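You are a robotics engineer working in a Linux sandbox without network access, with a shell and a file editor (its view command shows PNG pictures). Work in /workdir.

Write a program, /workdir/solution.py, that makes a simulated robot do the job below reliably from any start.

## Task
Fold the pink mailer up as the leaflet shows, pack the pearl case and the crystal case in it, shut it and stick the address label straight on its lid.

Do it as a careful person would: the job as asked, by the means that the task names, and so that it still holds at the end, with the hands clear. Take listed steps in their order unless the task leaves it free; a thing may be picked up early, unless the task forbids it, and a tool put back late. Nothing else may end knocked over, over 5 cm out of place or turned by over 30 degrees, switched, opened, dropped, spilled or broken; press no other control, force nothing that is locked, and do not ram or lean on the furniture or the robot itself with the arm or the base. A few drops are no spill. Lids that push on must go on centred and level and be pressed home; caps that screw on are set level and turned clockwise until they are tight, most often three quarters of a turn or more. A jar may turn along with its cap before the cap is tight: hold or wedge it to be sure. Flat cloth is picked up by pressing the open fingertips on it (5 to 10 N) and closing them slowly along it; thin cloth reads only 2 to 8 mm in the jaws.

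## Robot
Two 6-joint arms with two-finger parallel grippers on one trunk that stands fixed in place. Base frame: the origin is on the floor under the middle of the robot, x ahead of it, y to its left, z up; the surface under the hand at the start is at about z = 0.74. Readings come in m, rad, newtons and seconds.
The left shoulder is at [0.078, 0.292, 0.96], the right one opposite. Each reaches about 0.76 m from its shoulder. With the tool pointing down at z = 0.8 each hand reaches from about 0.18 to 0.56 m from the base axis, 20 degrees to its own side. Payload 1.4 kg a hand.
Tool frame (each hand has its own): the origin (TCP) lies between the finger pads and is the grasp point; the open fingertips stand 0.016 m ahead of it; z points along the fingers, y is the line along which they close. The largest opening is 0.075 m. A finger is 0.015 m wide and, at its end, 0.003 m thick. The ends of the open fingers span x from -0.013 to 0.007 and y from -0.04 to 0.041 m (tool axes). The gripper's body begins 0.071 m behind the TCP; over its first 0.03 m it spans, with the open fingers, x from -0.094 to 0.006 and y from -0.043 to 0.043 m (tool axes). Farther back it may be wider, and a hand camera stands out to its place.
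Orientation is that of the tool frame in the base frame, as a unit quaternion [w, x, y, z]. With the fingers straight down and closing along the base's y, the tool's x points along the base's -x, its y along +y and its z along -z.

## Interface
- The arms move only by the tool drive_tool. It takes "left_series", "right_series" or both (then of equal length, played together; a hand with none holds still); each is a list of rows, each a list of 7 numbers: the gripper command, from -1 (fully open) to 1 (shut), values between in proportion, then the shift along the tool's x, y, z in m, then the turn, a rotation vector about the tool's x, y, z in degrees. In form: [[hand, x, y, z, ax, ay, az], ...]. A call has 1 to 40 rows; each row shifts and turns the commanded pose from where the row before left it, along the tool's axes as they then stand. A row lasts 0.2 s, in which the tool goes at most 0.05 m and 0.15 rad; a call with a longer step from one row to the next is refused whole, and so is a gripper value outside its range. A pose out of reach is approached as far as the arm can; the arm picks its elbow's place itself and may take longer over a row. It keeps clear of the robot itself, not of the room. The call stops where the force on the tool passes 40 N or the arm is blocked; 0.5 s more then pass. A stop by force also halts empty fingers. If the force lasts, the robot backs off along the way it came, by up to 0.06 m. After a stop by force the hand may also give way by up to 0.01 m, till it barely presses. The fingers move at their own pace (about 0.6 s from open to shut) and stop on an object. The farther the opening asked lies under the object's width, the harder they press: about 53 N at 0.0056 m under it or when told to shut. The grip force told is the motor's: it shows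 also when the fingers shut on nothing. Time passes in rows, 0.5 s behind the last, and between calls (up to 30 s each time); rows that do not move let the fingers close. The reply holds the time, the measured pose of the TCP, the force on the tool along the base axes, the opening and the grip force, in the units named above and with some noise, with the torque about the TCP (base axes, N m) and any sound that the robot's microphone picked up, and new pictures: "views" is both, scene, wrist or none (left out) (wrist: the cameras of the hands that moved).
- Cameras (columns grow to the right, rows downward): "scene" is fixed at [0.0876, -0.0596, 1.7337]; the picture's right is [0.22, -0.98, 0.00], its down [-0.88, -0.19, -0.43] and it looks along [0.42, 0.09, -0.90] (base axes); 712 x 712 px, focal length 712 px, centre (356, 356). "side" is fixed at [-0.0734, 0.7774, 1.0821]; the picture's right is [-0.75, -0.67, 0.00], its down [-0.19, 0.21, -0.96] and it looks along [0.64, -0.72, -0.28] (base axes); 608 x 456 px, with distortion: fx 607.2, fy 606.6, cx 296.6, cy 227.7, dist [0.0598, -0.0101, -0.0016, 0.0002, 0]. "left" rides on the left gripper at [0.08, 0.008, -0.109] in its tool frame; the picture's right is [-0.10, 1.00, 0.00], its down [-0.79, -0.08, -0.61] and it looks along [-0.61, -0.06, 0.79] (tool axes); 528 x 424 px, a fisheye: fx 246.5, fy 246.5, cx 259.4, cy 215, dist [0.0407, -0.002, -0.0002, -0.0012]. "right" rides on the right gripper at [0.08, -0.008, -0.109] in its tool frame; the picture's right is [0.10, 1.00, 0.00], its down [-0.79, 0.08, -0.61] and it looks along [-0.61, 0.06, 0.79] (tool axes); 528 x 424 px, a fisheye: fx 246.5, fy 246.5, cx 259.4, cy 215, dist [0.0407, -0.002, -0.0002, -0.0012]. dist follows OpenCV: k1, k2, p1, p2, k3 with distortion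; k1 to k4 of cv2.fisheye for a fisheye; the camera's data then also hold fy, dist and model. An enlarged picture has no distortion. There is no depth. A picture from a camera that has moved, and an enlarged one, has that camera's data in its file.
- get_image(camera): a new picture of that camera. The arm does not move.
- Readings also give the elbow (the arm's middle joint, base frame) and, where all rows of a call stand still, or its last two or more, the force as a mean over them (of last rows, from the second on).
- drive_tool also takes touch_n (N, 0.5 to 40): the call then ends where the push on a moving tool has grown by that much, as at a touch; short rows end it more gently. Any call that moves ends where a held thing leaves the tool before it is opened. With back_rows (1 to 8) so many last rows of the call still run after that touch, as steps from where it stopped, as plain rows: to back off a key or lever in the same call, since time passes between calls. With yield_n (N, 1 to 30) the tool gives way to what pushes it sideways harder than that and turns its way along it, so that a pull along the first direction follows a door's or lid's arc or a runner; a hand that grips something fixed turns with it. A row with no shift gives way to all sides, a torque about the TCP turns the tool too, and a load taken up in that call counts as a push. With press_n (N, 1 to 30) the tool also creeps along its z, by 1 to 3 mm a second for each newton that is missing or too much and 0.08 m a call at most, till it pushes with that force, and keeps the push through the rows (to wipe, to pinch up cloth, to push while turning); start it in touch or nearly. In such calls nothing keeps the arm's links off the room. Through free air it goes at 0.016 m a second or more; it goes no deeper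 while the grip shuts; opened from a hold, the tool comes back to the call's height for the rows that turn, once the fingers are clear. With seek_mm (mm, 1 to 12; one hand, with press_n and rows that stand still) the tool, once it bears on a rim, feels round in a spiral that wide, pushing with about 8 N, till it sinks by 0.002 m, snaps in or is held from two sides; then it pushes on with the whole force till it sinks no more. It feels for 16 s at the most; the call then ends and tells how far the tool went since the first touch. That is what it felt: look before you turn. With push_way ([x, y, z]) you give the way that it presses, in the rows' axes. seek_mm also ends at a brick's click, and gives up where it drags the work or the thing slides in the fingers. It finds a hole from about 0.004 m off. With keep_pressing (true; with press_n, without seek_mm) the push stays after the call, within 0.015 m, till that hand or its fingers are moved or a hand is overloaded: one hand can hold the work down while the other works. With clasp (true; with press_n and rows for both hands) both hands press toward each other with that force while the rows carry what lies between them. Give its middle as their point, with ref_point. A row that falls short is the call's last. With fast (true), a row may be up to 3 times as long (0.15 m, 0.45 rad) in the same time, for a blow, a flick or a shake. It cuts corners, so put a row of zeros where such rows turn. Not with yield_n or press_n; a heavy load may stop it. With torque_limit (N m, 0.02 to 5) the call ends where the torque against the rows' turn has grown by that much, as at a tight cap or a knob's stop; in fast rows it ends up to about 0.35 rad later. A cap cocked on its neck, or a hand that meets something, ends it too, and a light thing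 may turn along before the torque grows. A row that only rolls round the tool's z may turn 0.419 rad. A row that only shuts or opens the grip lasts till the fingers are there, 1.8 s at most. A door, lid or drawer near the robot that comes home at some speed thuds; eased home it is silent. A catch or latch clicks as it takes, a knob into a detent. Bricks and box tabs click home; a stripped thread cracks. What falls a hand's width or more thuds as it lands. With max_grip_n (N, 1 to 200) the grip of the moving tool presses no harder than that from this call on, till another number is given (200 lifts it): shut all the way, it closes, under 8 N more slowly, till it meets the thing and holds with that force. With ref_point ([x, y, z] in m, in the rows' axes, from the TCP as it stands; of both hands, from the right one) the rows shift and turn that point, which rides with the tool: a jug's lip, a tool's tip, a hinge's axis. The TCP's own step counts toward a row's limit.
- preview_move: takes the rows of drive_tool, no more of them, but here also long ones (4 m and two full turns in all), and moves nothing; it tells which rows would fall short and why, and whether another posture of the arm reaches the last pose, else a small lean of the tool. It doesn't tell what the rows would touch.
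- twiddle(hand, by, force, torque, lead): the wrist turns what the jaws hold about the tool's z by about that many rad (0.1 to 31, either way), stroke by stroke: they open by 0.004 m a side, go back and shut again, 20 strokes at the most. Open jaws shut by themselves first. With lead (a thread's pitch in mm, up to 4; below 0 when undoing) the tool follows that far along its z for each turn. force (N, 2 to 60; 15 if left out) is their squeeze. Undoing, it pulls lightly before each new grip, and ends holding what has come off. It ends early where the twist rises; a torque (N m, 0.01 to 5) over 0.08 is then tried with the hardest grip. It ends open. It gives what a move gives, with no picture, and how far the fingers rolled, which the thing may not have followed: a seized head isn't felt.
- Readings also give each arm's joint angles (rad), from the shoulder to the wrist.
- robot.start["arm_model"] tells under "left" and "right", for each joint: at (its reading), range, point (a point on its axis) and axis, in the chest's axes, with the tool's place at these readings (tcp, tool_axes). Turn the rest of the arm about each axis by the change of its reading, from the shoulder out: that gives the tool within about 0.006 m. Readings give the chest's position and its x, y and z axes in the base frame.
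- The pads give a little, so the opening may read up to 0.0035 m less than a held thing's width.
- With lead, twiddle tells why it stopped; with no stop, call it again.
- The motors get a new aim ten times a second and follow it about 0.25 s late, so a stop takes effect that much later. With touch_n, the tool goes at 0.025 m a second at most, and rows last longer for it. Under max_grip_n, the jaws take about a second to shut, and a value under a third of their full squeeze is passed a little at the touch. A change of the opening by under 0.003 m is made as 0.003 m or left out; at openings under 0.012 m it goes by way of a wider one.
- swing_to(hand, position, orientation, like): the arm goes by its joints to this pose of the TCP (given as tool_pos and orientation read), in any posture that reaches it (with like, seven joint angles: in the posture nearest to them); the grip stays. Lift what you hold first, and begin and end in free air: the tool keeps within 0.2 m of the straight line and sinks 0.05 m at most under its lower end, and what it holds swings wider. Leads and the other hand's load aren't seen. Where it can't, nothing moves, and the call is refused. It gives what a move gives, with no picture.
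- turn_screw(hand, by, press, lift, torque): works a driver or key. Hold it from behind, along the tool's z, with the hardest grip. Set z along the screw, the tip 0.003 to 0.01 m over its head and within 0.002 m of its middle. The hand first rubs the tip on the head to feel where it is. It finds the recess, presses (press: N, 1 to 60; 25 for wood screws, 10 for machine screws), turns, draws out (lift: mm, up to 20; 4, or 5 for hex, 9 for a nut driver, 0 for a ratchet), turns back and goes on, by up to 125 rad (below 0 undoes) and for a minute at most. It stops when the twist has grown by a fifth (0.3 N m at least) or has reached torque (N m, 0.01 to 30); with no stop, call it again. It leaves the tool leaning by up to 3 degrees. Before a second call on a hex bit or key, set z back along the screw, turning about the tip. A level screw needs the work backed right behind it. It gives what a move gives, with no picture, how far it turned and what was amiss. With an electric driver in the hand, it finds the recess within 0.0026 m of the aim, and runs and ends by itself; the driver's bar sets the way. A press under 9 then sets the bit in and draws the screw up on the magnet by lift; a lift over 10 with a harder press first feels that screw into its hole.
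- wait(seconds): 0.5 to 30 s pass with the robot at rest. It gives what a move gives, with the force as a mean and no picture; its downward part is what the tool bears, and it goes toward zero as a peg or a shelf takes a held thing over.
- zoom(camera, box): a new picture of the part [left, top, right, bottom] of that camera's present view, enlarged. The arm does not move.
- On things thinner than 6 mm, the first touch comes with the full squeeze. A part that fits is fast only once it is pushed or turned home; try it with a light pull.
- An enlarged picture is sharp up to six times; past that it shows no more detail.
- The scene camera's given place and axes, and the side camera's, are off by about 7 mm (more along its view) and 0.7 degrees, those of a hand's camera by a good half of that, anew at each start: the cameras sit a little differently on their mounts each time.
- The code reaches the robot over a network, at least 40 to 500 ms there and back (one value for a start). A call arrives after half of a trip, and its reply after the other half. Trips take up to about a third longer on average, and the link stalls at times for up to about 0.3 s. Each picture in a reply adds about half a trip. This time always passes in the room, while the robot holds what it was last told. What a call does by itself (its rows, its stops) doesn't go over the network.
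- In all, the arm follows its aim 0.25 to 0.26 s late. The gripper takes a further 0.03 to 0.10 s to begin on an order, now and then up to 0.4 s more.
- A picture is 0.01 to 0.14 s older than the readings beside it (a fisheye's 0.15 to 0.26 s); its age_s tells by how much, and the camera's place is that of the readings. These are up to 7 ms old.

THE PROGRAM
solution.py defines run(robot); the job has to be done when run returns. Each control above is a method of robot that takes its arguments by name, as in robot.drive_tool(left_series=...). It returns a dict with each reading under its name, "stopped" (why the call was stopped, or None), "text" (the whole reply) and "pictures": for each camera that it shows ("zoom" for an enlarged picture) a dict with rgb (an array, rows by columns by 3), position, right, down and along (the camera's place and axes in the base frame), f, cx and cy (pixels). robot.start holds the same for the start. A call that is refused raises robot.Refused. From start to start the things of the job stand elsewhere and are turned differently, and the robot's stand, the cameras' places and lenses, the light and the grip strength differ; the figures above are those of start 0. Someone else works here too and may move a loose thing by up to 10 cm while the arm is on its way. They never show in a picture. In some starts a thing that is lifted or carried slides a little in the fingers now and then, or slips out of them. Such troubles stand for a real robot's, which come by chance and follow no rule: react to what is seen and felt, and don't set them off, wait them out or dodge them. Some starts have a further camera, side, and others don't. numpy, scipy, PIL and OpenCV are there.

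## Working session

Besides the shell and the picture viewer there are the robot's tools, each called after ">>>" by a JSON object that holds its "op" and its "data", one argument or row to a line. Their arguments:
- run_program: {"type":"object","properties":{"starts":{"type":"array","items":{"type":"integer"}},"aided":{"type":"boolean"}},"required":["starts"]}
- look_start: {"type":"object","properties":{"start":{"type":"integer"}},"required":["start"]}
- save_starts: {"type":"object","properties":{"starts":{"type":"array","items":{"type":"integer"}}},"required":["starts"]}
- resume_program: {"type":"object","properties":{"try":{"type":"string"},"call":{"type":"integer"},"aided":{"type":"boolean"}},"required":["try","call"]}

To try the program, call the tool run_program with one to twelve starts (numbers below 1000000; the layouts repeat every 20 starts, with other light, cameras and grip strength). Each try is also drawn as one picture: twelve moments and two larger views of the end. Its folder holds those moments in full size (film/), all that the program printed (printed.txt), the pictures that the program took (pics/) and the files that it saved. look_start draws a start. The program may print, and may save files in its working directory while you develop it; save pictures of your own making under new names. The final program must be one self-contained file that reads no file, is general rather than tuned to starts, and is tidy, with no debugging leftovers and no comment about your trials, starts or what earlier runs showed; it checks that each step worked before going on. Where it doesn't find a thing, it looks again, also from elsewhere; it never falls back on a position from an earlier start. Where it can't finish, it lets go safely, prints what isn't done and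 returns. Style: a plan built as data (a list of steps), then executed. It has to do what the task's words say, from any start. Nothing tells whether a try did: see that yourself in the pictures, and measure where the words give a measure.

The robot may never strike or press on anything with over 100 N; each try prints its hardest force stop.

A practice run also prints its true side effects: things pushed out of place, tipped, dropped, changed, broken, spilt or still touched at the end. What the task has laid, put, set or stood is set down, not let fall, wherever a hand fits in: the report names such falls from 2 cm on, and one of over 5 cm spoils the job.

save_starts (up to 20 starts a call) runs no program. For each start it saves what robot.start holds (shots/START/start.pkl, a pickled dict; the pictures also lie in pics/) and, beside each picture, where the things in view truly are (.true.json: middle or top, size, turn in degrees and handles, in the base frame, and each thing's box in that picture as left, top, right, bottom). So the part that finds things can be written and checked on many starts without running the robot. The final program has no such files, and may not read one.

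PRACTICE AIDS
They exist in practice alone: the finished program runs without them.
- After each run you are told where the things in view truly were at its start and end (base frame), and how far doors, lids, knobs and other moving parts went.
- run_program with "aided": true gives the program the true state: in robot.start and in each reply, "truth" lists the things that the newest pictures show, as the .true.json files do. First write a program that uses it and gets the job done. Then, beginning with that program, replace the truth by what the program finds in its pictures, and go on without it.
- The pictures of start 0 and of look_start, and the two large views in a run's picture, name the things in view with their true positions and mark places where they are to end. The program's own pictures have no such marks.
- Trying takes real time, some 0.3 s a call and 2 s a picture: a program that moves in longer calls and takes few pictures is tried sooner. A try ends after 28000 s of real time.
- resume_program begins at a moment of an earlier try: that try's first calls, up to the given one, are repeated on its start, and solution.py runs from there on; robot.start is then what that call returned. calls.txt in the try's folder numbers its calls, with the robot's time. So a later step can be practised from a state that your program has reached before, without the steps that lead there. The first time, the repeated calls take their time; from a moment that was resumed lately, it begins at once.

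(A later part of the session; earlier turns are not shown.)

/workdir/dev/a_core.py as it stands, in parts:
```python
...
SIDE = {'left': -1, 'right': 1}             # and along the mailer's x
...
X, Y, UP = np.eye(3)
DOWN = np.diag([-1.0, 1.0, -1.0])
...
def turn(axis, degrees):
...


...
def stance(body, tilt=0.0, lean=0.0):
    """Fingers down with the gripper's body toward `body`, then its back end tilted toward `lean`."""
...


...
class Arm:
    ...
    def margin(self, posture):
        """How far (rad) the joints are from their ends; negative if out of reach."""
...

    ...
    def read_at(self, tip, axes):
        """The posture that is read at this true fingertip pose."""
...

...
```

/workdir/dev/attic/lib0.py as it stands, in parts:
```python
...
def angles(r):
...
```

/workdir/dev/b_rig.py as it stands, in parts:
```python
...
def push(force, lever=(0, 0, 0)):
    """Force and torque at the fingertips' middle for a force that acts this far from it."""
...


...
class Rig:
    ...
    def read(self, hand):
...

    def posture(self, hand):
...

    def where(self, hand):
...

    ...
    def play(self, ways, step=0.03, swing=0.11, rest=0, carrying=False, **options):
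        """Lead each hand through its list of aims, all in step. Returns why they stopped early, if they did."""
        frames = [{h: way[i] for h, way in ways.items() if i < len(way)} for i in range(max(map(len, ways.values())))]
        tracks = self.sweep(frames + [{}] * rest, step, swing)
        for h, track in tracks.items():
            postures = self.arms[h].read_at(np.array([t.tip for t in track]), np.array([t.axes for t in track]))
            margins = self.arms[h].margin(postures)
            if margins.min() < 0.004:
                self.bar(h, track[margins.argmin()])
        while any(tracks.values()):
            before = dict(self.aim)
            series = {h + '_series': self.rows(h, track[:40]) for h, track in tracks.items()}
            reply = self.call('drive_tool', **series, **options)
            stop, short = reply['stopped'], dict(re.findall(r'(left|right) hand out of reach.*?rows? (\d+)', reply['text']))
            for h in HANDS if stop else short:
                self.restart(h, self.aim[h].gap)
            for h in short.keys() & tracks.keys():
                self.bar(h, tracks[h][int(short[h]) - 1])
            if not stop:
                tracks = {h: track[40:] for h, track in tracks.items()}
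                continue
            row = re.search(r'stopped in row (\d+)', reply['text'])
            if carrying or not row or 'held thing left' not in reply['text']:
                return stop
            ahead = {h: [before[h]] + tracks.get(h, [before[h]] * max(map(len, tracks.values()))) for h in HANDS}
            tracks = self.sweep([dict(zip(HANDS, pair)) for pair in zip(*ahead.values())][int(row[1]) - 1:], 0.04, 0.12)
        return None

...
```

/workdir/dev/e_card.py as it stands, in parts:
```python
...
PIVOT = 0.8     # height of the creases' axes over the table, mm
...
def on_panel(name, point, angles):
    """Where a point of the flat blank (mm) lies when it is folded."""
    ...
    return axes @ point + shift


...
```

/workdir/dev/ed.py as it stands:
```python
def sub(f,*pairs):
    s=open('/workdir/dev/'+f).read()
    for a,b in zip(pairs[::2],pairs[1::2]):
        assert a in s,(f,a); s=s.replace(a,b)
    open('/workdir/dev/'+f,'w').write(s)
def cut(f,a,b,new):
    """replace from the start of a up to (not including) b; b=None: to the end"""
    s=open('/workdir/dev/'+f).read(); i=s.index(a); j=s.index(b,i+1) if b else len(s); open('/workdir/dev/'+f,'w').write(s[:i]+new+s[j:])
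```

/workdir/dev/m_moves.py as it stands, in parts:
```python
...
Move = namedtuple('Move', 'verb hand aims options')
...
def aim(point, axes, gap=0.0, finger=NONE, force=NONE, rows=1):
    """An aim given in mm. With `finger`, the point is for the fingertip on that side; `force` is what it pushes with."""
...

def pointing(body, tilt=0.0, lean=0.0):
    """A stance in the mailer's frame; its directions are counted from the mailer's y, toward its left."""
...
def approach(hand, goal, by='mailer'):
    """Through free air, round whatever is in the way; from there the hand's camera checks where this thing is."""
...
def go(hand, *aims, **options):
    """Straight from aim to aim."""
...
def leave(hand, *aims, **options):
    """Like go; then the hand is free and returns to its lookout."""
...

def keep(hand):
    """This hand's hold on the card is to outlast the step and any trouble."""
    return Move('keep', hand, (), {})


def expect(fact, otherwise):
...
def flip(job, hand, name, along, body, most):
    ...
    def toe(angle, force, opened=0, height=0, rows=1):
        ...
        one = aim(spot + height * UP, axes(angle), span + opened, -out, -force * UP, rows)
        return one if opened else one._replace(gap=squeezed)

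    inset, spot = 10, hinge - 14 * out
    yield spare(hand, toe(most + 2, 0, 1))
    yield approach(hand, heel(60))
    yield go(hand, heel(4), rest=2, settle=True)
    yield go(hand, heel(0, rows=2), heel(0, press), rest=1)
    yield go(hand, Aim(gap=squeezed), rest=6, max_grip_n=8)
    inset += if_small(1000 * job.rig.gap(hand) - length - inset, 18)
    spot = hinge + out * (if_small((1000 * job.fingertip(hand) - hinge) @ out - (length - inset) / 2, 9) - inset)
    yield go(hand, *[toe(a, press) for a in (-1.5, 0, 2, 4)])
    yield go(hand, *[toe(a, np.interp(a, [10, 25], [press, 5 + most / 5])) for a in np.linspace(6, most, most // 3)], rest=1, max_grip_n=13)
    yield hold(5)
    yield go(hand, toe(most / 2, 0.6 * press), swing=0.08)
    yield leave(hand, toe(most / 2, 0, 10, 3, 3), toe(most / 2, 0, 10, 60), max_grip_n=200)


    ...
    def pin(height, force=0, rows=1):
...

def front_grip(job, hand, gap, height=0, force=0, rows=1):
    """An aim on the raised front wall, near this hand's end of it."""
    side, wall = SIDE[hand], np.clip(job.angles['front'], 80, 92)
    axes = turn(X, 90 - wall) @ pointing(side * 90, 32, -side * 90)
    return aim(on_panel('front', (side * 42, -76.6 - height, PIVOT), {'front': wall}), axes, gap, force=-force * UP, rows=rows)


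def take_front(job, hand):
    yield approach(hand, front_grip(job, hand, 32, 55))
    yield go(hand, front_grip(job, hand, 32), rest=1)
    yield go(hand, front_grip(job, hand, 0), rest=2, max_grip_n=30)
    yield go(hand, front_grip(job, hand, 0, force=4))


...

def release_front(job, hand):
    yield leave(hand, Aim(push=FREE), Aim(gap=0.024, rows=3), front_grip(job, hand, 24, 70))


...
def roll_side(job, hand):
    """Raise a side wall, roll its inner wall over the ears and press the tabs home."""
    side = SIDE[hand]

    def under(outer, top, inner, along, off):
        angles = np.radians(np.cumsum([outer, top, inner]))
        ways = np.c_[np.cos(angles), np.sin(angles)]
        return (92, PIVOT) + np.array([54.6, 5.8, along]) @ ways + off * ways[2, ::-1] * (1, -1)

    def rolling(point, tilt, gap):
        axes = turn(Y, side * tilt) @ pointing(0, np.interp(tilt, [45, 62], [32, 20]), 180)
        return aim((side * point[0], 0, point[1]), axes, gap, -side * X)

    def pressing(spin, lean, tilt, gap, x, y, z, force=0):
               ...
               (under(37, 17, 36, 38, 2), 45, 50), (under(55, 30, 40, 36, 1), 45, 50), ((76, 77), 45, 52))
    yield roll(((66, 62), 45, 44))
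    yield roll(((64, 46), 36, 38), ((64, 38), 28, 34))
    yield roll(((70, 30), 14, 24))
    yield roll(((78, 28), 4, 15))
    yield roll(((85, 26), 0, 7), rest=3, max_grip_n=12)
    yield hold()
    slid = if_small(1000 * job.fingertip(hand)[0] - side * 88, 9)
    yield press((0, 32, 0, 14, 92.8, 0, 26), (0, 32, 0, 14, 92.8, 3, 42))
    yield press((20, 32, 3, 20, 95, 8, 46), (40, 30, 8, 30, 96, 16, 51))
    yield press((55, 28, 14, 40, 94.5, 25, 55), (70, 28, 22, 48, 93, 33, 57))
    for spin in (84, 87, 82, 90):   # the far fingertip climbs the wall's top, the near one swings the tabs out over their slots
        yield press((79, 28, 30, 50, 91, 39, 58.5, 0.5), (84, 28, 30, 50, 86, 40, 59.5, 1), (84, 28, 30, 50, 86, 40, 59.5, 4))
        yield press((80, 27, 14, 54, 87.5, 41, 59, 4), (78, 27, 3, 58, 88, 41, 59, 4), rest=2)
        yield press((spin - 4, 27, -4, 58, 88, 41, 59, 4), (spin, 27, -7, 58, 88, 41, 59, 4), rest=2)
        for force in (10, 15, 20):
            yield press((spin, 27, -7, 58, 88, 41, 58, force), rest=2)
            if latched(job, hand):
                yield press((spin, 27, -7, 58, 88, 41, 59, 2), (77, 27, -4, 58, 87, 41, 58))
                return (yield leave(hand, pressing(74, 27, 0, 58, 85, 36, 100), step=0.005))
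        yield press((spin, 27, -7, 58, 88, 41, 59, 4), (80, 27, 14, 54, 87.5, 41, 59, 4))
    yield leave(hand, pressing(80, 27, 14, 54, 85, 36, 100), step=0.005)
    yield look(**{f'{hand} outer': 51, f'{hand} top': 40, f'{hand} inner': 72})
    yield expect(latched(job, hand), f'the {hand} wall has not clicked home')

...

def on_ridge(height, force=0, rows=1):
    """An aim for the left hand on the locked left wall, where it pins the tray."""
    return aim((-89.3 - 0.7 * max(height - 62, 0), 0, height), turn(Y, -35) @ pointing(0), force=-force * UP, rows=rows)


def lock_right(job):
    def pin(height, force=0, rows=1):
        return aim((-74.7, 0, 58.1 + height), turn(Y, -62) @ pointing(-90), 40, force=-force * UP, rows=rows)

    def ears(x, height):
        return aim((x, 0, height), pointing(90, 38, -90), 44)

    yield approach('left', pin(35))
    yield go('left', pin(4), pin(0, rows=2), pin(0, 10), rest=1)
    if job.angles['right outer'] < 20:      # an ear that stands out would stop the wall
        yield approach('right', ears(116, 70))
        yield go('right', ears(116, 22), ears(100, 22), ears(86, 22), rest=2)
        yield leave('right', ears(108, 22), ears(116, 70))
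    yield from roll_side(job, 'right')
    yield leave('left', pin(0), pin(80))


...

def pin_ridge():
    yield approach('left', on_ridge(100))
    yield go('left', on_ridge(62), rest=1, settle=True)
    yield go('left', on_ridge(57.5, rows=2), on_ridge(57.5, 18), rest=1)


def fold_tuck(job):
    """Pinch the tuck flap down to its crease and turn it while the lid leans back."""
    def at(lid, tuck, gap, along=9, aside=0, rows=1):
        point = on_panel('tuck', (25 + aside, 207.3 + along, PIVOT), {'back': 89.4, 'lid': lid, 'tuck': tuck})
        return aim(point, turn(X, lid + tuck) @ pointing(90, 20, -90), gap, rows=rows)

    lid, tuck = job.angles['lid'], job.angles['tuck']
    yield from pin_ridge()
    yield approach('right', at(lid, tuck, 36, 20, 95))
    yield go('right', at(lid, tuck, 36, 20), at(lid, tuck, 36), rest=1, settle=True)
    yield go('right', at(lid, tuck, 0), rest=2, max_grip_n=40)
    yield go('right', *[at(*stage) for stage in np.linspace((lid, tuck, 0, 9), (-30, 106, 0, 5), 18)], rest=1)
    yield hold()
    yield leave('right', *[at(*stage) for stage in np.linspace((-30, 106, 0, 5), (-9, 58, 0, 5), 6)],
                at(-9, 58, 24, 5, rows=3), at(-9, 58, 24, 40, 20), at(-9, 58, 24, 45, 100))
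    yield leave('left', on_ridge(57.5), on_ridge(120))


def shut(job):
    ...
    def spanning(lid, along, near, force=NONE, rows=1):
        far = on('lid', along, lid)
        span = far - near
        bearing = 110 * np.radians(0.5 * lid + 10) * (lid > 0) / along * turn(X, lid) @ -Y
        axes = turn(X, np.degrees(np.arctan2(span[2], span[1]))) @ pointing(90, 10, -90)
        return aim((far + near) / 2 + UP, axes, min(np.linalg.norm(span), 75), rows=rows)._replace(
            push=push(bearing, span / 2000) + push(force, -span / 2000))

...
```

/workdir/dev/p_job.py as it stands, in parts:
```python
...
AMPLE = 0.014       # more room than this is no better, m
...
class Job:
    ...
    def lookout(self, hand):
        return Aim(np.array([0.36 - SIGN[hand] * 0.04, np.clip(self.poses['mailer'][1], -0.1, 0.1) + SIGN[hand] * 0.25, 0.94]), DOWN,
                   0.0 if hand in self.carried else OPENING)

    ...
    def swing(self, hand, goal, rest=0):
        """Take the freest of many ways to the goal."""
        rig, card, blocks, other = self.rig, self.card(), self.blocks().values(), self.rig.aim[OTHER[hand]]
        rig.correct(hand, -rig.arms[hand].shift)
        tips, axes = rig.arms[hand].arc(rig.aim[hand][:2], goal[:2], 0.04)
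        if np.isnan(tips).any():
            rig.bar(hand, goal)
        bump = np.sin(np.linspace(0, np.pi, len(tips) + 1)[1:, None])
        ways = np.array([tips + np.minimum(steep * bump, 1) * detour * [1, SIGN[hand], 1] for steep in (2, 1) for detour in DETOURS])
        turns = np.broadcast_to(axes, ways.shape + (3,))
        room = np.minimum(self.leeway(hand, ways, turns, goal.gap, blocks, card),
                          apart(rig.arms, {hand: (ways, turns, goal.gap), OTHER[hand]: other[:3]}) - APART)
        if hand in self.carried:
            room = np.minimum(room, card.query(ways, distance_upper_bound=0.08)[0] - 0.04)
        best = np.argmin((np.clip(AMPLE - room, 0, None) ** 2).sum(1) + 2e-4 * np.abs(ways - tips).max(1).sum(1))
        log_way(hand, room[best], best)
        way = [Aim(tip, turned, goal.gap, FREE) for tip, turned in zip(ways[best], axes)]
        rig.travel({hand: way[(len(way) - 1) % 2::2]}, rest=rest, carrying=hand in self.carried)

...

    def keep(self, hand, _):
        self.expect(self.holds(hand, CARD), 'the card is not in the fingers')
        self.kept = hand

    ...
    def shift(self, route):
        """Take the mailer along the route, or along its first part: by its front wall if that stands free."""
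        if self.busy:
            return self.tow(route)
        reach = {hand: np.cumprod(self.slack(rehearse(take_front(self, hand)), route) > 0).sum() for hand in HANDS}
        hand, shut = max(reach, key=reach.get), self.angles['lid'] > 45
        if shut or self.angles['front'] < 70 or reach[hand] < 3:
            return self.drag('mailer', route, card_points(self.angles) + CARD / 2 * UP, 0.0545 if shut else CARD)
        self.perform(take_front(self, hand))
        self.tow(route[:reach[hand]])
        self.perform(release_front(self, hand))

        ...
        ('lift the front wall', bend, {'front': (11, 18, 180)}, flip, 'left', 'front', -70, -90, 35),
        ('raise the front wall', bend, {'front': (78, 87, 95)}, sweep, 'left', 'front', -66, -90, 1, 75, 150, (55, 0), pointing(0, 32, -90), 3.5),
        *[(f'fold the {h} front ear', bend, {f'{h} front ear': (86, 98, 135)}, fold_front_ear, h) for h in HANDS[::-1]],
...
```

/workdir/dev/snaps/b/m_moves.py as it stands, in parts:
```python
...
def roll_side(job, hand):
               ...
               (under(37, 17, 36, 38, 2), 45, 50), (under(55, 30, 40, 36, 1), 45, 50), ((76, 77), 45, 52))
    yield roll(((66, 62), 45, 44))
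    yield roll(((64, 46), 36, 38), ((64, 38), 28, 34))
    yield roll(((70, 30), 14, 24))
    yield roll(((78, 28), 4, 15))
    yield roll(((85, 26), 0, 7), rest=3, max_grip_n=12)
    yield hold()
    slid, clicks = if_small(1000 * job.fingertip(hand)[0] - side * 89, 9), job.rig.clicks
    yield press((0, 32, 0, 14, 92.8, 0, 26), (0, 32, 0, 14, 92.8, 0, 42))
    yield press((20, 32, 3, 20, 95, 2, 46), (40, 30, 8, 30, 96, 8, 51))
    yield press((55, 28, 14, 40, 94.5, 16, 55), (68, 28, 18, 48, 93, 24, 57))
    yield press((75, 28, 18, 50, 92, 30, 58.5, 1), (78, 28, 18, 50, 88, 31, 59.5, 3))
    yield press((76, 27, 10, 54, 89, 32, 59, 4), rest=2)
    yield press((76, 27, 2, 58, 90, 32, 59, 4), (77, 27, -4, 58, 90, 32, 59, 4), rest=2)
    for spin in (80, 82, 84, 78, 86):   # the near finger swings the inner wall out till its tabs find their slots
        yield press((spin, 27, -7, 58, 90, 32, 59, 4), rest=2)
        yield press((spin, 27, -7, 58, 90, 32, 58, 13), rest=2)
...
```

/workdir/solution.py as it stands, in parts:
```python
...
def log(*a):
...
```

```bash
cd /workdir/dev; grep -A12 "drag mailer 5 of 5" ../runs/077_start38/log.txt | cut -c1-250 | tail -13; grep -B3 -m1 "out of the" ../runs/077_start31/log.txt ../runs/077_start32/log.txt | cut -c1-250; cat dry | head -70
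```

```text
[270]     . r R 102,74,9 e -2,2,-8 F -4.4,1.7,10.5 g30  | box -0,1,1 0 t0 rbe=9
[272]     . r R 106,73,5 e -3,1,-5 F -3.5,2.0,11.2 g30  | box 1,1,1 0 t0 
[273]     . r R 117,73,70 e 3,1,-1 F 1.4,-0.7,-0.5 g66  | box -0,1,1 0 t0 
[278]   look 290,1,-89 d-0,-0,-0 e-1,-1,-0.5 q0.89 lbe=99/94 rbe=9
[278] === step 7 fold the right back ear cpu 41
[278]   room [  0.29    0.001 -89.459] -> [   0.31    0.   -102.  ] rating 14
[278]   drag mailer 5 of 5 [('left', array([0.43, 0.11, 0.74]), array([-1.,  0.,  0.])), ('right', array([ 0.28, -0.09,  0.74]), array([-1.,  0.,  0.]))]
[283]   TROUBLE a pose lies out of the left arm's reach
[285]   TROUBLE a pose lies out of the left arm's reach
[285]   TROUBLE a pose lies out of the left arm's reach
[285]   TROUBLE a pose lies out of the left arm's reach
[285]   TROUBLE a pose lies out of the left arm's reach
[285] GIVEN UP
../runs/077_start31/log.txt-[250] === step 7 fold the right back ear cpu 36
../runs/077_start31/log.txt-[250]   room [  0.326  -0.011 -91.569] -> [  0.32   0.04 -90.  ] rating 14
../runs/077_start31/log.txt-[250]   drag mailer 7 of 7 [('left', array([0.29, 0.08, 0.74]), array([-0.5, -0.9,  0. ])), ('right', array([ 0.47, -0.11,  0.74]), array([-1.,  0.,  0.]))]
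../runs/077_start31/log.txt:[256]   TROUBLE a pose lies out of the right arm's reach
--
../runs/077_start32/log.txt-[80]   look 272,10,-95 d-18,10,1 e-1,-2,-0.3 q0.90 
../runs/077_start32/log.txt-[80]   room [  0.272   0.01  -95.269] -> [  0.29   0.   -96.  ] rating 14
../runs/077_start32/log.txt-[80]   drag mailer 4 of 4 [('left', array([0.28, 0.2 , 0.74]), array([-1.,  0.,  0.])), ('right', array([ 0.44, -0.  ,  0.74]), array([-1.,  0.,  0.]))]
../runs/077_start32/log.txt:[86]   TROUBLE a pose lies out of the right arm's reach
#!/usr/bin/env python3
"""dry [-v] layouts..: run solution.py against a mock robot that tracks perfectly (log in /tmp/dryN/log.txt)"""
import re,sys,os,pickle,copy,json,glob,numpy as np,zlib,base64,time
from scipy.spatial.transform import Rotation as Ro
class M:
    class Refused(Exception): pass
    def __init__(s):
        s.start=dict(S); s.r={k:v for k,v in S.items() if k!='pictures'}; s.width=None
        if G['RESUME']: s.r.update(pickle.loads(zlib.decompress(base64.b64decode(G['RESUME'])))[0]['rig']['reading'])
        else: s.start['truth']=[t for f in glob.glob(f'/workdir/shots/{L}/pics/*.true.json') for t in json.load(open(f))['things']]
    def rep(s,**k): return dict(s.r,text='',stopped=None,**k)
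    def drive_tool(s,**k):
        for h in('left','right'):
            if h+'_series' not in k: continue
            w,x,y,z=s.r[h+'_orientation']; R=Ro.from_quat([x,y,z,w]).as_matrix(); p=np.array(s.r[h+'_tool_pos'])
            assert len(k[h+'_series'])<=40
            for row in k[h+'_series']:
                assert np.linalg.norm(row[1:4])<=0.05 and np.linalg.norm(row[4:])<=8.59,row
                p=p+R@row[1:4]; R=R@Ro.from_rotvec(row[4:],degrees=True).as_matrix()
            x,y,z,w=Ro.from_matrix(R).as_quat(); s.r[h+'_orientation']=[w,x,y,z]; s.r[h+'_tool_pos']=list(p); s.r[h+'_finger_gap']=(1-row[0])*0.0375
        return s.rep(pictures={})
    def get_image(s,camera): return s.rep(pictures={camera:S['pictures'][camera]})
    def zoom(s,camera,box): return s.rep(pictures={'zoom':S['pictures'][camera]})
    def swing_to(s,hand,position,orientation,like=None): s.r[hand+'_orientation']=orientation; s.r[hand+'_tool_pos']=position; return s.rep()
    def wait(s,seconds): return s.rep()
    def preview_move(s,**k): return s.rep()
def survey(job):
    g=type('g',(),G); job.poses['mailer']=g.tpose('mailer'); l=g.tpose('address label'); job.poses['label']=l
    for n in g.CASES: job.poses[n]=g.tpose(n)
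    job.room=g.Room(list(job.rig.lenses.values()),job.poses['mailer'],g.Block(l+0.0428*g.heading(l[2]+90),(0.12,0.118,0.075)))
    job.rig.travel({h:job.rig.direct(h,job.lookout(h)) for h in g.HANDS})
def look(s,bent=None): s.angles.update(bent or {}); return s.close_views()
src=open('/workdir/solution.py').read()
for L in [int(a) for a in sys.argv[1:] if a!='-v'] or [15]:
    os.makedirs(f'/tmp/dry{L}',exist_ok=True); os.chdir(f'/tmp/dry{L}'); os.system('rm -f ./*')
    G={'__name__':'sol','DRY':True}; exec(compile(src,'solution.py','exec'),G); S=pickle.load(open(f'/workdir/shots/{L}/start.pkl','rb'))
    G['PLAN'][:2]=[('m',lambda j:0),('s',survey)]; G['Job'].holds=G['Job'].expect=lambda *a,**k:1; G['Job'].look=look; G['Job'].hold=lambda s,seconds:setattr(s.rig,'clicks',s.rig.clicks+2*(G['STEP'][0] in(13,14))); G['Job'].locate=lambda s,*a,**k:list(s.look_round()); G['Job'].glance=G['borne_out']=lambda *a,**k:0; G['label_on_lid']=lambda j:np.array([20,2.5]); t0=time.time()
    G['run'](M()); t=open('log.txt').read(); out=[]
    for l in t.split('\n'):
        w=l.split()
        if '=== step' in l: st=w[3]
        elif '  room ' in l: p=np.array(l.split('->')[1].split('rating')[0].strip(' []').split(),float); out.append(f'{st}:{p[0]*100:.0f},{p[1]*100:.0f},{p[2]:.0f}r{w[-1]}')
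        elif '  drag ' in l and 'case' in l: out.append('F'+w[2][0])
        elif 'TROUBLE' in l: out.append(f'T{st}('+l.split('TROUBLE')[1][:50]+')')
        elif '  pinch' in l: out.append('P'+re.sub('[^-0-9,]|^.*?=','',l).replace(',,',',')+l.split("'")[1][0])
        elif 'note way' in l: out.append(f'W{st}{w[3]}{w[4]}')
        elif '  stow ' in l: out.append('S'+w[2][0])
    print(L,' '.join(out),f'{time.time()-t0:.0f}s',t[t.index('Traceback'):][:300].strip() if 'Traceback' in t else 'ok')
```

```bash
cd /workdir/dev; cat > fl.py <<'E'
import glob,re,sys
for f in sorted(sum([glob.glob('../runs/'+a+'*/log.txt') for a in sys.argv[1:]],[])):
    step=None; out=[]
    for l in open(f):
        m=re.search(r'=== step (\d+) (.*) cpu',l)
        if m:
            step=m[2]; key={'loosen the left':'li','loosen the right':'ri','lift the left':'lbe','lift the right':'rbe','lift the front':'f'}.get(' '.join(step.split()[:3])); mx=0
            if key: out.append('|'+key)
        elif step and key:
            m=re.search(r' '+key+r'=(\d+)',l)
            if m and '    .' in l: mx=max(mx,int(m[1]))
            if m and '  look' in l and mx: out.append(f'{mx}>{m[1]}'); mx=0
            if 'TROUBLE' in l and 'stands' not in l: out.append('T('+l.split('TROUBLE')[1].strip()[:24]+')')
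    print(f[8:19],' '.join(out))
E
python3 fl.py 064 067 073 076 077; sed -n '/^def flip/,/^def sweep/p' ../runs/073_start31/solution.py
```

```text
064_start1/ |li 53>21 |ri 52>16 |lbe 36>12 |rbe 5>6 38>15 |f 4>5 34>12
064_start15 |li 53>21 |ri 53>23 |lbe 4>4 41>15 |rbe 36>10 |f 5>5 8>8
067_start20 |li 53>20 |ri 52>19 |lbe 37>8 |rbe 36>11 |f 7>8 40>18
067_start23 |li 52>26 |ri 53>21 |lbe 5>4 39>15 |rbe 37>11 |f 4>4 35>15
067_start25 |li 54>25 |ri 53>26 |lbe 36>14 |rbe 36>12 |f 34>14
067_start26 |li 52>24 |ri 52>25 |lbe 5>5 44>19 |rbe 36>14 |f 9>9
067_start27 |li T(the pearl case is not in) 53>23 |ri 53>24 |lbe 6>5 45>18 |rbe 36>14 |f
067_start29 |li 53>24 |ri 52>25 |lbe T(a hand was stopped: stop) 8>0 44>17 |rbe 8>8 |f 9>9
073_start21 |li 8>10 62>31 |ri 8>9 63>32 |lbe 46>22 |rbe 37>10 |f 15>15
073_start28 |li 54>26 |ri 6>8 59>32 |lbe 14>14 |rbe 37>15 |f 4>5 39>17
073_start31 |li 54>27 |ri 54>26 |lbe 16>14 |rbe 12>12 |f 2>2 9>9 45>19
073_start33 |li 54>23 |ri 53>26 |lbe T(a hand was stopped: stop) 12>0 T(a hand was stopped: stop) 29>0 45>18 |rbe 40>10 |f 16>17
073_start36 |li 55>26 |ri 53>25 |lbe 42>22 |rbe 42>22 |f 15>15
073_start37 |li 52>26 |ri 53>26 |lbe 39>14 |rbe 37>17 |f 3>3 14>14
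076_start21 
076_start28 
076_start33 
076_start36 
077_start21 |li 4>5 47>16 |ri 6>7 50>22 |lbe 10>10 |rbe 11>11 |f 8>9 14>13
077_start28 |li 4>3 49>25 |ri 6>8 51>26 |lbe 6>7 |rbe 7>9 |f 8>9 14>13
077_start31 |li 6>7 48>23 |ri 44>17 |lbe 10>9 |rbe 14>13
077_start32 |li T(a pose lies out of the r) T(a pose lies out of the r) T(a pose lies out of the r) T(a pose lies out of the r) T(a pose lies out of the r)
077_start37 |li 6>8 50>24 |ri 45>18 |lbe 10>7 |rbe 7>6 42>14 |f 6>7 14>11
077_start38 |li 3>3 49>25 |ri 45>23 |lbe 7>5 42>12 |rbe T(a pose lies out of the r) 9>9
def flip(job, hand, name, along, body, most):
    """Lift a flat flap: one fingertip bears on the card inside the crease, the other on the flap's edge, and the hand rolls."""
    hinge, out, length = crease(name, along)
    press, squeezed = 16, 0.03

    def axes(angle):
        return turn(np.cross(out, UP), angle) @ pointing(body)

    def heel(height, force=0, rows=1):
        return aim(hinge + out * (length + 2.5) + (height - 1.6) * UP, axes(-2), length + 16.5, out, rows=rows)._replace(push=push(-force * UP))

    def toe(angle, force, opened=0, height=0, rows=1):
        span = inset * np.cos(np.radians(angle)) + np.sqrt(length ** 2 - (inset * np.sin(np.radians(angle))) ** 2) - angle / 30
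        one = aim(spot + height * UP, axes(angle), span + opened, -out, -force * UP, rows)
        return one if opened else one._replace(gap=squeezed)

    inset, spot = 10, hinge - 14 * out
    yield spare(hand, toe(most + 2, 0, 1))
    yield approach(hand, heel(60))
    yield go(hand, heel(4), rest=2, settle=True)
    yield go(hand, heel(0, rows=2), heel(0, press), rest=1)
    yield go(hand, Aim(gap=squeezed), rest=6, max_grip_n=7)
    inset += if_small(1000 * job.rig.gap(hand) - length - inset, 18)
    spot = hinge + out * (if_small((1000 * job.fingertip(hand) - hinge) @ out - (length - inset) / 2, 9) - inset)
    yield go(hand, *[toe(a, press) for a in (-1.5, 0, *np.linspace(2, most, most // 3))], rest=1)
    yield hold(5)
    yield go(hand, toe(most / 2, 0.6 * press), swing=0.08)
    yield leave(hand, toe(most / 2, 0, 10, 3, 3), toe(most / 2, 0, 10, 60), max_grip_n=200)


def sweep(job, hand, name, along, body, lean, gap, last, pin_at, pin_axes, force):
```

```bash
cd /workdir/dev; python3 - <<'E'
import sys; sys.path.insert(0,'/workdir/dev')
from ed import *
sub('m_moves.py',"rest=6, max_grip_n=8)","rest=6, max_grip_n=9)",
"""    yield go(hand, *[toe(a, press) for a in (-1.5, 0, 2, 4)])
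    yield go(hand, *[toe(a, np.interp(a, [10, 25], [press, 5 + most / 5])) for a in np.linspace(6, most, most // 3)], rest=1, max_grip_n=13)
""","""    yield go(hand, *[toe(a, np.interp(a, [12, 28], [press, 12])) for a in (-1.5, 0, *np.linspace(2, most, most // 3))], rest=1)
""")
s=open('m_moves.py').read()
s=s.replace("93, 33, 57))","93, 31, 57))").replace("94.5, 25, 55)","94.5, 23, 55)").replace("96, 16, 51)","96, 14, 51)").replace("95, 8, 46)","95, 6, 46)").replace("92.8, 3, 42)","92.8, 0, 42)")
s=s.replace("91, 39, 58.5","91, 37, 58.5").replace("86, 40, 59.5","86, 38, 59.5").replace(", 41, 59",", 39, 59").replace(", 41, 58",", 39, 58")
open('m_moves.py','w').write(s)
sub('p_job.py',"""SIGN[hand] * 0.25, 0.94]), DOWN,
                   0.0 if""","""SIGN[hand] * 0.25, 0.93]),
                   stance(0, 6, 180), 0.0 if""",
"""        best = np.argmin((np.clip(AMPLE - room, 0, None) ** 2).sum(1) + 2e-4 * np.abs(ways - tips).max(1).sum(1))
""","""        strain = np.clip(0.02 - rig.arms[hand].margin(rig.arms[hand].read_at(ways, turns)), 0, None)
        best = np.argmin((np.clip(AMPLE - room, 0, None) ** 2 + 10 * strain).sum(1) + 2e-4 * np.abs(ways - tips).max(1).sum(1))
""","{'front': (78, 87, 95)}, sweep, 'left', 'front', -66, -90, 1, 75, 150,","{'front': (81, 89, 98)}, sweep, 'left', 'front', -66, -90, 1, 75, 159,")
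sub('b_rig.py',"if margins.min() < 0.004:","if margins.min() < min(0.004, self.arms[h].margin(self.posture(h)) - 0.01):")
sub('m_moves.py',"""    side, wall = SIDE[hand], np.clip(job.angles['front'], 80, 92)
    axes = turn(X, 90 - wall) @ pointing(side * 90, 32, -side * 90)
    return aim(on_panel('front', (side * 42, -76.6 - height, PIVOT), {'front': wall}), axes, gap, force=-force * UP, rows=rows)
""","""    side = SIDE[hand]
    point = on_panel('front', (side * 42, -76.6 - height, PIVOT), {'front': 90})
    return aim(point, pointing(side * 90, 32, -side * 90), gap, force=-force * UP, rows=rows)
""")
s=open('m_moves.py').read()
s=s.replace("front_grip(job, hand","front_grip(hand").replace("take_front(job, ","take_front(").replace("release_front(job, ","release_front(")
open('m_moves.py','w').write(s)
s=open('p_job.py').read()
s=s.replace("take_front(self, ","take_front(").replace("release_front(self, ","release_front(")
open('p_job.py','w').write(s)
E
grep -n "_front(\|front_grip(" *.py | grep -v "^snaps" | cut -c1-150; W=170 ./seg 077_start28 628 720 | grep -v '!!' | head -50
```

```text
m_moves.py:142:def front_grip(hand, gap, height=0, force=0, rows=1):
m_moves.py:149:def take_front(hand):
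m_moves.py:150:    yield approach(hand, front_grip(hand, 32, 55))
m_moves.py:151:    yield go(hand, front_grip(hand, 32), rest=1)
m_moves.py:152:    yield go(hand, front_grip(hand, 0), rest=2, max_grip_n=30)
m_moves.py:153:    yield go(hand, front_grip(hand, 0, force=4))
m_moves.py:156:def steady_front(job):
m_moves.py:159:        yield from take_front('left')
m_moves.py:164:def release_front(hand):
m_moves.py:165:    yield leave(hand, Aim(push=FREE), Aim(gap=0.024, rows=3), front_grip(hand, 24, 70))
m_moves.py:181:    yield from take_front(OTHER[hand])
m_moves.py:188:    yield from release_front(OTHER[hand])
m_moves.py:208:    yield from steady_front(job)
m_moves.py:278:        yield from steady_front(job)
m_moves.py:282:        yield from release_front('left')
p_job.py:323:        reach = {hand: np.cumprod(self.slack(rehearse(take_front(hand)), route) > 0).sum() for hand in HANDS}
p_job.py:327:        self.perform(take_front(hand))
p_job.py:329:        self.perform(release_front(hand))
[628] gL -0.4,0.7,0.0 q0.89
[632] . l L -90,0,62 e -0,0,-0 F 0.5,-0.3,0.4 g0  | box 1,3,1 0 t0 
[633] . l L -117,-9,27 e -28,-9,-30 F -0.4,0.2,-0.3 g0  | box 1,3,1 0 t0 
[635] gR -2.4,3.2,0.0 q0.74
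[638] . r L -118,-9,27 e -28,-9,-30 F 0.8,0.3,0.1 g0 | R 25,55,165 e -0,0,-0 F 0.5,-1.5,-0.2 g36  | box 1,3,1 0 t0 
[639] . r L -118,-9,27 e -28,-9,-30 F 0.1,0.7,0.0 g0 | R 25,55,165 e 0,-0,0 F 0.1,0.1,1.5 g2  | box 1,4,1 0 t0 l=-2
[640] . r L -118,-9,27 e -28,-9,-30 F 0.4,-0.4,-0.2 g0 | R 25,99,148 e -0,-0,5 F 0.2,-0.8,1.6 g2  | box -0,10,21 0 t22 l=2 tk=97
[642] . r L -118,-9,27 e -29,-9,-30 F 0.2,0.4,0.2 g0 | R 126,38,185 e 1,2,1 F -1.3,1.0,0.0 g24  | box 1,6,1 0 t0 tk=51
[644] . l L -132,-3,119 e -2,-3,-1 F -0.1,0.8,-0.5 g0  | box 1,6,1 0 t0 
[649] look 362,-20,-91 d4,-0,-0 e-2,0,-0.5 q0.78 tk=52 lw=96/91 lt=90/84 li=90/96 rt=90/82 ri=90/97
[649] TROUBLE the tuck stands at 52 degrees
[653] look 362,-20,-91 d-0,-0,-0 e-2,0,-0.5 q0.78 tk=52 lw=96/91 lt=90/84 li=90/96 rt=90/82 ri=90/97
[655] gL -0.5,-0.1,0.0 q0.84
[658] . l L -89,0,62 e -0,0,-0 F -0.9,-0.2,0.5 g0  | box 0,2,1 0 t0 
[659] . l L -118,-10,28 e -28,-10,-30 F -0.4,-0.3,0.7 g0  | box 0,2,1 0 t0 
[661] gR 0.0,-0.5,0.0 q0.70
[665] . r L -118,-10,27 e -28,-10,-30 F 0.5,1.0,0.7 g0 | R 24,49,161 e -1,1,-0 F 0.9,-1.1,0.1 g36  | box 0,2,1 0 t0 
[666] . r L -118,-10,27 e -29,-10,-30 F -0.2,0.1,0.0 g0 | R 24,50,161 e -1,1,-0 F 0.4,-0.1,-0.2 g2  | box 0,3,1 0 t0 
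[667] . r L -118,-10,27 e -28,-10,-30 F -0.1,0.6,-0.5 g0 | R 23,102,147 e -2,2,4 F 0.6,-0.6,1.7 g2  | box -1,7,19 0 t20 tk=98
[669] . r L -118,-10,27 e -28,-10,-30 F 0.0,-0.2,0.4 g0 | R 124,39,185 e -1,2,1 F -0.4,0.3,-0.6 g24  | box 1,3,1 -1 t0 tk=51
[671] . l L -131,-0,118 e -1,-0,-2 F -0.6,0.3,0.2 g0  | box 1,3,1 -1 t0 
[676] look 362,-21,-92 d0,-1,-1 e-3,0,-0.3 q0.80 tk=52 lw=96/91 lt=90/84 li=90/96 rt=90/82 ri=90/97
[676] === step 20 shut the lid cpu 92
[678] gL -0.4,-0.6,0.0 q0.84
[682] . l L -89,-0,61 e 0,-0,-1 F 0.8,1.2,0.4 g0  | box 0,3,1 0 t0 
[683] . l L -117,-10,26 e -28,-10,-31 F -0.3,-2.0,0.6 g0  | box 0,3,1 0 t0 
[685] gR 2.8,0.5,0.0 q0.72
[686] . r L -117,-9,26 e -28,-9,-31 F -0.7,-0.1,1.1 g0 | R 24,28,143 e -1,1,3 F 0.3,-1.0,-0.3 g75  | box 0,3,1 0 t0 
[687] . r L -117,-9,26 e -28,-9,-31 F 0.4,0.0,0.4 g0 | R 24,-36,118 e -1,-0,0 F 0.1,0.8,-0.3 g75  | box -5,-41,1 -10 t0 l=3
[688] . r L -117,-9,26 e -28,-9,-31 F 0.5,0.4,0.3 g0 | R 24,-31,109 e -1,-4,-1 F -0.4,1.2,0.7 g57  | box -2,-67,2 -3 t1 l=-3 tk=56
[689] . r L -117,-9,26 e -28,-9,-31 F -0.3,-1.4,0.4 g0 | R 25,-7,99 e 0,8,3 F -0.5,0.2,3.6 g38  | box -5,-58,3 -8 t1 tk=72
[690] . r L -117,-9,26 e -28,-9,-31 F 0.2,-0.4,0.7 g0 | R 26,-0,99 e 1,22,18 F -1.6,-0.9,13.6 g38  | box -5,-59,3 -8 t1 l=4 tk=83
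[691] . r L -117,-9,26 e -28,-9,-31 F -0.2,-0.0,0.8 g0 | R 24,-0,97 e -1,25,23 F -0.6,-0.6,16.2 g39  | box -4,-59,5 -7 t4 l=12 tk=88
[692] . r L -117,-9,26 e -28,-9,-31 F -0.1,-0.2,0.2 g0 | R 22,-14,77 e -3,14,14 F -1.6,-2.1,8.9 g39  | box -4,-54,26 -7 t28 l=63 tk=65
[693] . r L -117,-9,26 e -28,-9,-32 F -0.5,0.3,-0.2 g0 | R 23,-25,72 e -2,8,3 F 0.4,1.0,3.2 g38  | box -5,-75,43 -7 t53 f=87 l=65 tk=56
[694] . r L -117,-9,26 e -28,-9,-32 F 0.1,-0.4,-0.1 g0 | R 23,-56,69 e -2,3,-0 F -0.7,2.3,3.2 g72  | box -5,-88,30 -6 t34 b=89 l=41 tk=82
[695] . r L -117,-9,26 e -28,-9,-32 F 0.1,0.3,0.1 g0 | R 24,-54,61 e -1,12,6 F -0.0,1.2,17.0 g75  | box -5,-88,30 -6 t34 b=83 l=47 tk=87
[696] . r L -117,-9,26 e -28,-9,-32 F -0.8,-0.7,0.4 g0 | R 24,-54,61 e -1,12,6 F -0.2,2.0,18.4 g74  | box -5,-88,30 -6 t34 
[697] . r L -117,-9,26 e -28,-9,-32 F 0.3,-0.5,0.3 g0 | R 26,-55,59 e 1,11,4 F -0.2,1.4,22.1 g74  | box -5,-88,30 -6 t34 
[698] . r L -117,-9,26 e -28,-9,-32 F -0.2,-0.7,-0.3 g0 | R 25,-66,124 e 0,0,-1 F 0.4,0.2,-0.7 g75  | box -6,-99,10 -5 t9 b=89 l=22 tk=48
[700] . l L -130,-1,119 e -0,-1,-1 F 0.2,0.0,-0.2 g0  | box 10,-74,1 11 t0 f=89 l=28
[705] look 287,-28,-81 d-76,-7,12 e-1,0,0.4 q0.74 l=27 tk=53/49 lt=90/83 li=90/96 rt=90/82 ri=90/98
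[705] TROUBLE the lid stands at 27 degrees
[709] look 287,-28,-81 d-0,0,-0 e-1,0,0.4 q0.78 l=27 lt=90/83 li=90/96 rt=90/82 ri=90/98
[709] room [  0.287  -0.028 -80.594] -> [  0.33   0.   -90.  ] rating 14
[711] gR 0.2,1.4,0.0 q0.03
[711] TROUBLE the mailer is not where it was
[717] look 292,23,-87 d6,51,-7 e-2,1,-0.2 q0.73 l=36 lt=90/83 li=90/96 rt=90/82
[717] room [  0.292   0.023 -87.21 ] -> [  0.33   0.   -90.  ] rating 14
[720] gL 5.5,-11.3,0.0 q0.14
```

```bash
cd /workdir/dev; python3 - <<'E'
import sys; sys.path.insert(0,'/workdir/dev')
from ed import *
cut('m_moves.py',"def on_ridge(","def lock_right(","")
cut('m_moves.py',"def pin_ridge(","def fold_tuck(",'''def on_ridge(height, force=0, rows=1):
    """An aim for the left hand's upper fingertip on the locked left wall, where it pins the tray."""
    return aim((-88.5 - 0.7 * max(height - 5, 0), 0, 57 + height), turn(Y, -35) @ pointing(0), 12, X, -force * UP, rows)


def pin_ridge():
    yield approach('left', on_ridge(43))
    yield go('left', on_ridge(5), rest=1, settle=True)
    yield go('left', on_ridge(-3.5, rows=3), on_ridge(-2, 5, 2), on_ridge(0, 18), rest=1)
    yield bearing('left')


def unpin_ridge():
    yield leave('left', on_ridge(0), on_ridge(63))


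''')
s=open('m_moves.py').read()
s=s.replace("    yield leave('left', on_ridge(57.5), on_ridge(120))\n","    yield from unpin_ridge()\n")
s=s.replace('''def keep(hand):''','''def bearing(hand):
    """The hand should now bear on something where it was aimed."""
    return Move('bearing', hand, (), {})


def keep(hand):''')
s=s.replace("        bearing = 110 *","        load = 110 *").replace("push(bearing, span","push(load, span")
s=s.replace("""    yield go('left', pin(4), pin(0, rows=2), pin(0, 10), rest=1)
""","""    yield go('left', pin(4), pin(-2, rows=2), pin(0, 10), rest=1)
    yield bearing('left')
""")
open('m_moves.py','w').write(s)
sub('p_job.py',"""    def keep(self, hand, _):""","""    def bearing(self, hand, _):
        self.expect(np.linalg.norm(self.rig.where(hand)[0] - self.rig.aim[hand].tip) < 0.014, f'the {hand} hand has missed its hold')

    def keep(self, hand, _):""")
E
grep -n "bearing" *.py | cut -c1-140; W=170 ./seg 073_start33 486 520 | head -30; grep -h " L -\(8[5-9]\|9[0-9]\),-\?[0-9],[45][0-9] e" ../runs/0{67,73,77}*/log.txt | grep -v " | R\|g5[0-9]" | grep " g0 " | cut -c1-80 | head -20
```

```text
m_moves.py:45:def bearing(hand):
m_moves.py:47:    return Move('bearing', hand, (), {})
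m_moves.py:306:    yield bearing('left')
m_moves.py:348:    yield bearing('left')
p_job.py:166:    def bearing(self, hand, _):
[486] . 250.5,-5.2,200.4 e 0.5,-0.1,0.4 r 0.1,0.0,0.1 F -0,-1,0 g74 box 0.4,-2.1,1.0 -3.8 o 89.5 t 83.6 i 95.6 sum 179.2 ears 89.4 89.5 f 89.4 b 90.0
[492] look 355,5,-91 d-1,8,-1 e1,8,2.6 q0.83 b=89 lt=90/83 li=90/96 rbe=90 ro=90 rt=90/84 ri=90/96
[492] === step 15 pack the crystal case cpu 74
[497] at cryst n4 e-10,12,2.2 q0.92
[497] pack crystal case 0.008005154580830058 Grip(hand='left', body=0, lean=35, width=np.float64(46.0))
[499] gL 0.4,-1.1,0.0 q0.74
[503] . l L -255,96,22 e 0,-1,-1 F -0.9,0.2,-0.3 g70  | box 8,-1,1 -3 t0 ro=90 rt=84
[504] . l L -255,97,6 e 0,0,1 F 0.7,0.7,0.8 g70  | box 8,-1,1 -3 t0 
[505] . l L -255,96,5 e -1,-0,0 F -0.2,-0.2,0.4 g45  | box 8,-1,1 -3 t0 
[506] !! ['heard: thud']
[506] . l L -254,96,89 e 0,-1,-1 F -0.2,-0.6,-1.1 g38  | box 8,-1,1 -3 t0 
[507] !! ['stopped in row 1 (left hand): the held thing left the tool; the commanded pose is now the measured one']
[507] TROUBLE a hand was held up on its way: stopped in row 1 (left hand): the held thing left the tool; the commanded pose is now the measured one
[514] look 355,5,-91 d-0,-0,-0 e1,8,2.6 q0.81 lt=90/83 li=90/96 rt=90/84 ri=90/96
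[520] at cryst n4 e-10,12,2.0 q0.93
[520] pack crystal case 0.007944780573516184 Grip(hand='left', body=0, lean=35, width=np.float64(46.0))
[634]     . l L -91,-3,52 e -2,-3,-6 F -2.1,1.6,23.9 g0  | box 3,2,1 -0 t0 
[670]     . l L -93,-3,51 e -4,-3,-7 F -2.5,1.2,23.6 g0  | box 2,-1,1 0 t0 
[633]     . l L -92,-3,50 e -3,-3,-8 F -0.6,1.0,22.8 g0  | box 3,1,1 -1 t0 
[661]     . l L -91,-3,50 e -2,-3,-7 F -1.6,1.3,23.9 g0  | box 3,1,1 -1 t0 
[694]     . l L -92,-2,50 e -3,-2,-7 F -0.6,1.7,22.1 g0  | box 2,1,1 -1 t0 
[727]     . l L -92,-3,51 e -2,-3,-7 F -1.7,1.6,22.1 g0  | box 4,0,1 -1 t0 
[610]     . l L -93,-4,50 e -3,-4,-7 F -1.7,2.1,22.1 g0  | box -4,4,1 0 t0 
[631]     . l L -92,-3,52 e -2,-3,-6 F -1.5,1.4,23.4 g0  | box -4,5,1 -0 t0 
[627]     . l L -91,-2,53 e -2,-2,-5 F 0.6,2.2,21.8 g0  | box 9,-1,1 -2 t0 
[649]     . l L -90,-4,51 e -1,-4,-6 F -4.2,2.3,27.2 g0  | box 10,-1,1 -2 t0 
[524]     . l L -90,-2,52 e -1,-2,-5 F -1.8,2.3,23.2 g0  | box 9,-3,1 -2 t0 
[548]     . l L -90,-4,52 e -1,-4,-6 F -3.2,1.5,23.6 g0  | box 9,-3,1 -2 t0 
[926]     . l L -93,-2,50 e -3,-2,-7 F -0.1,1.0,21.2 g0  | box -0,3,1 0 t0 
[950]     . l L -95,-3,49 e -5,-3,-8 F -1.2,1.0,21.1 g0  | box -0,3,1 -0 t0 
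```

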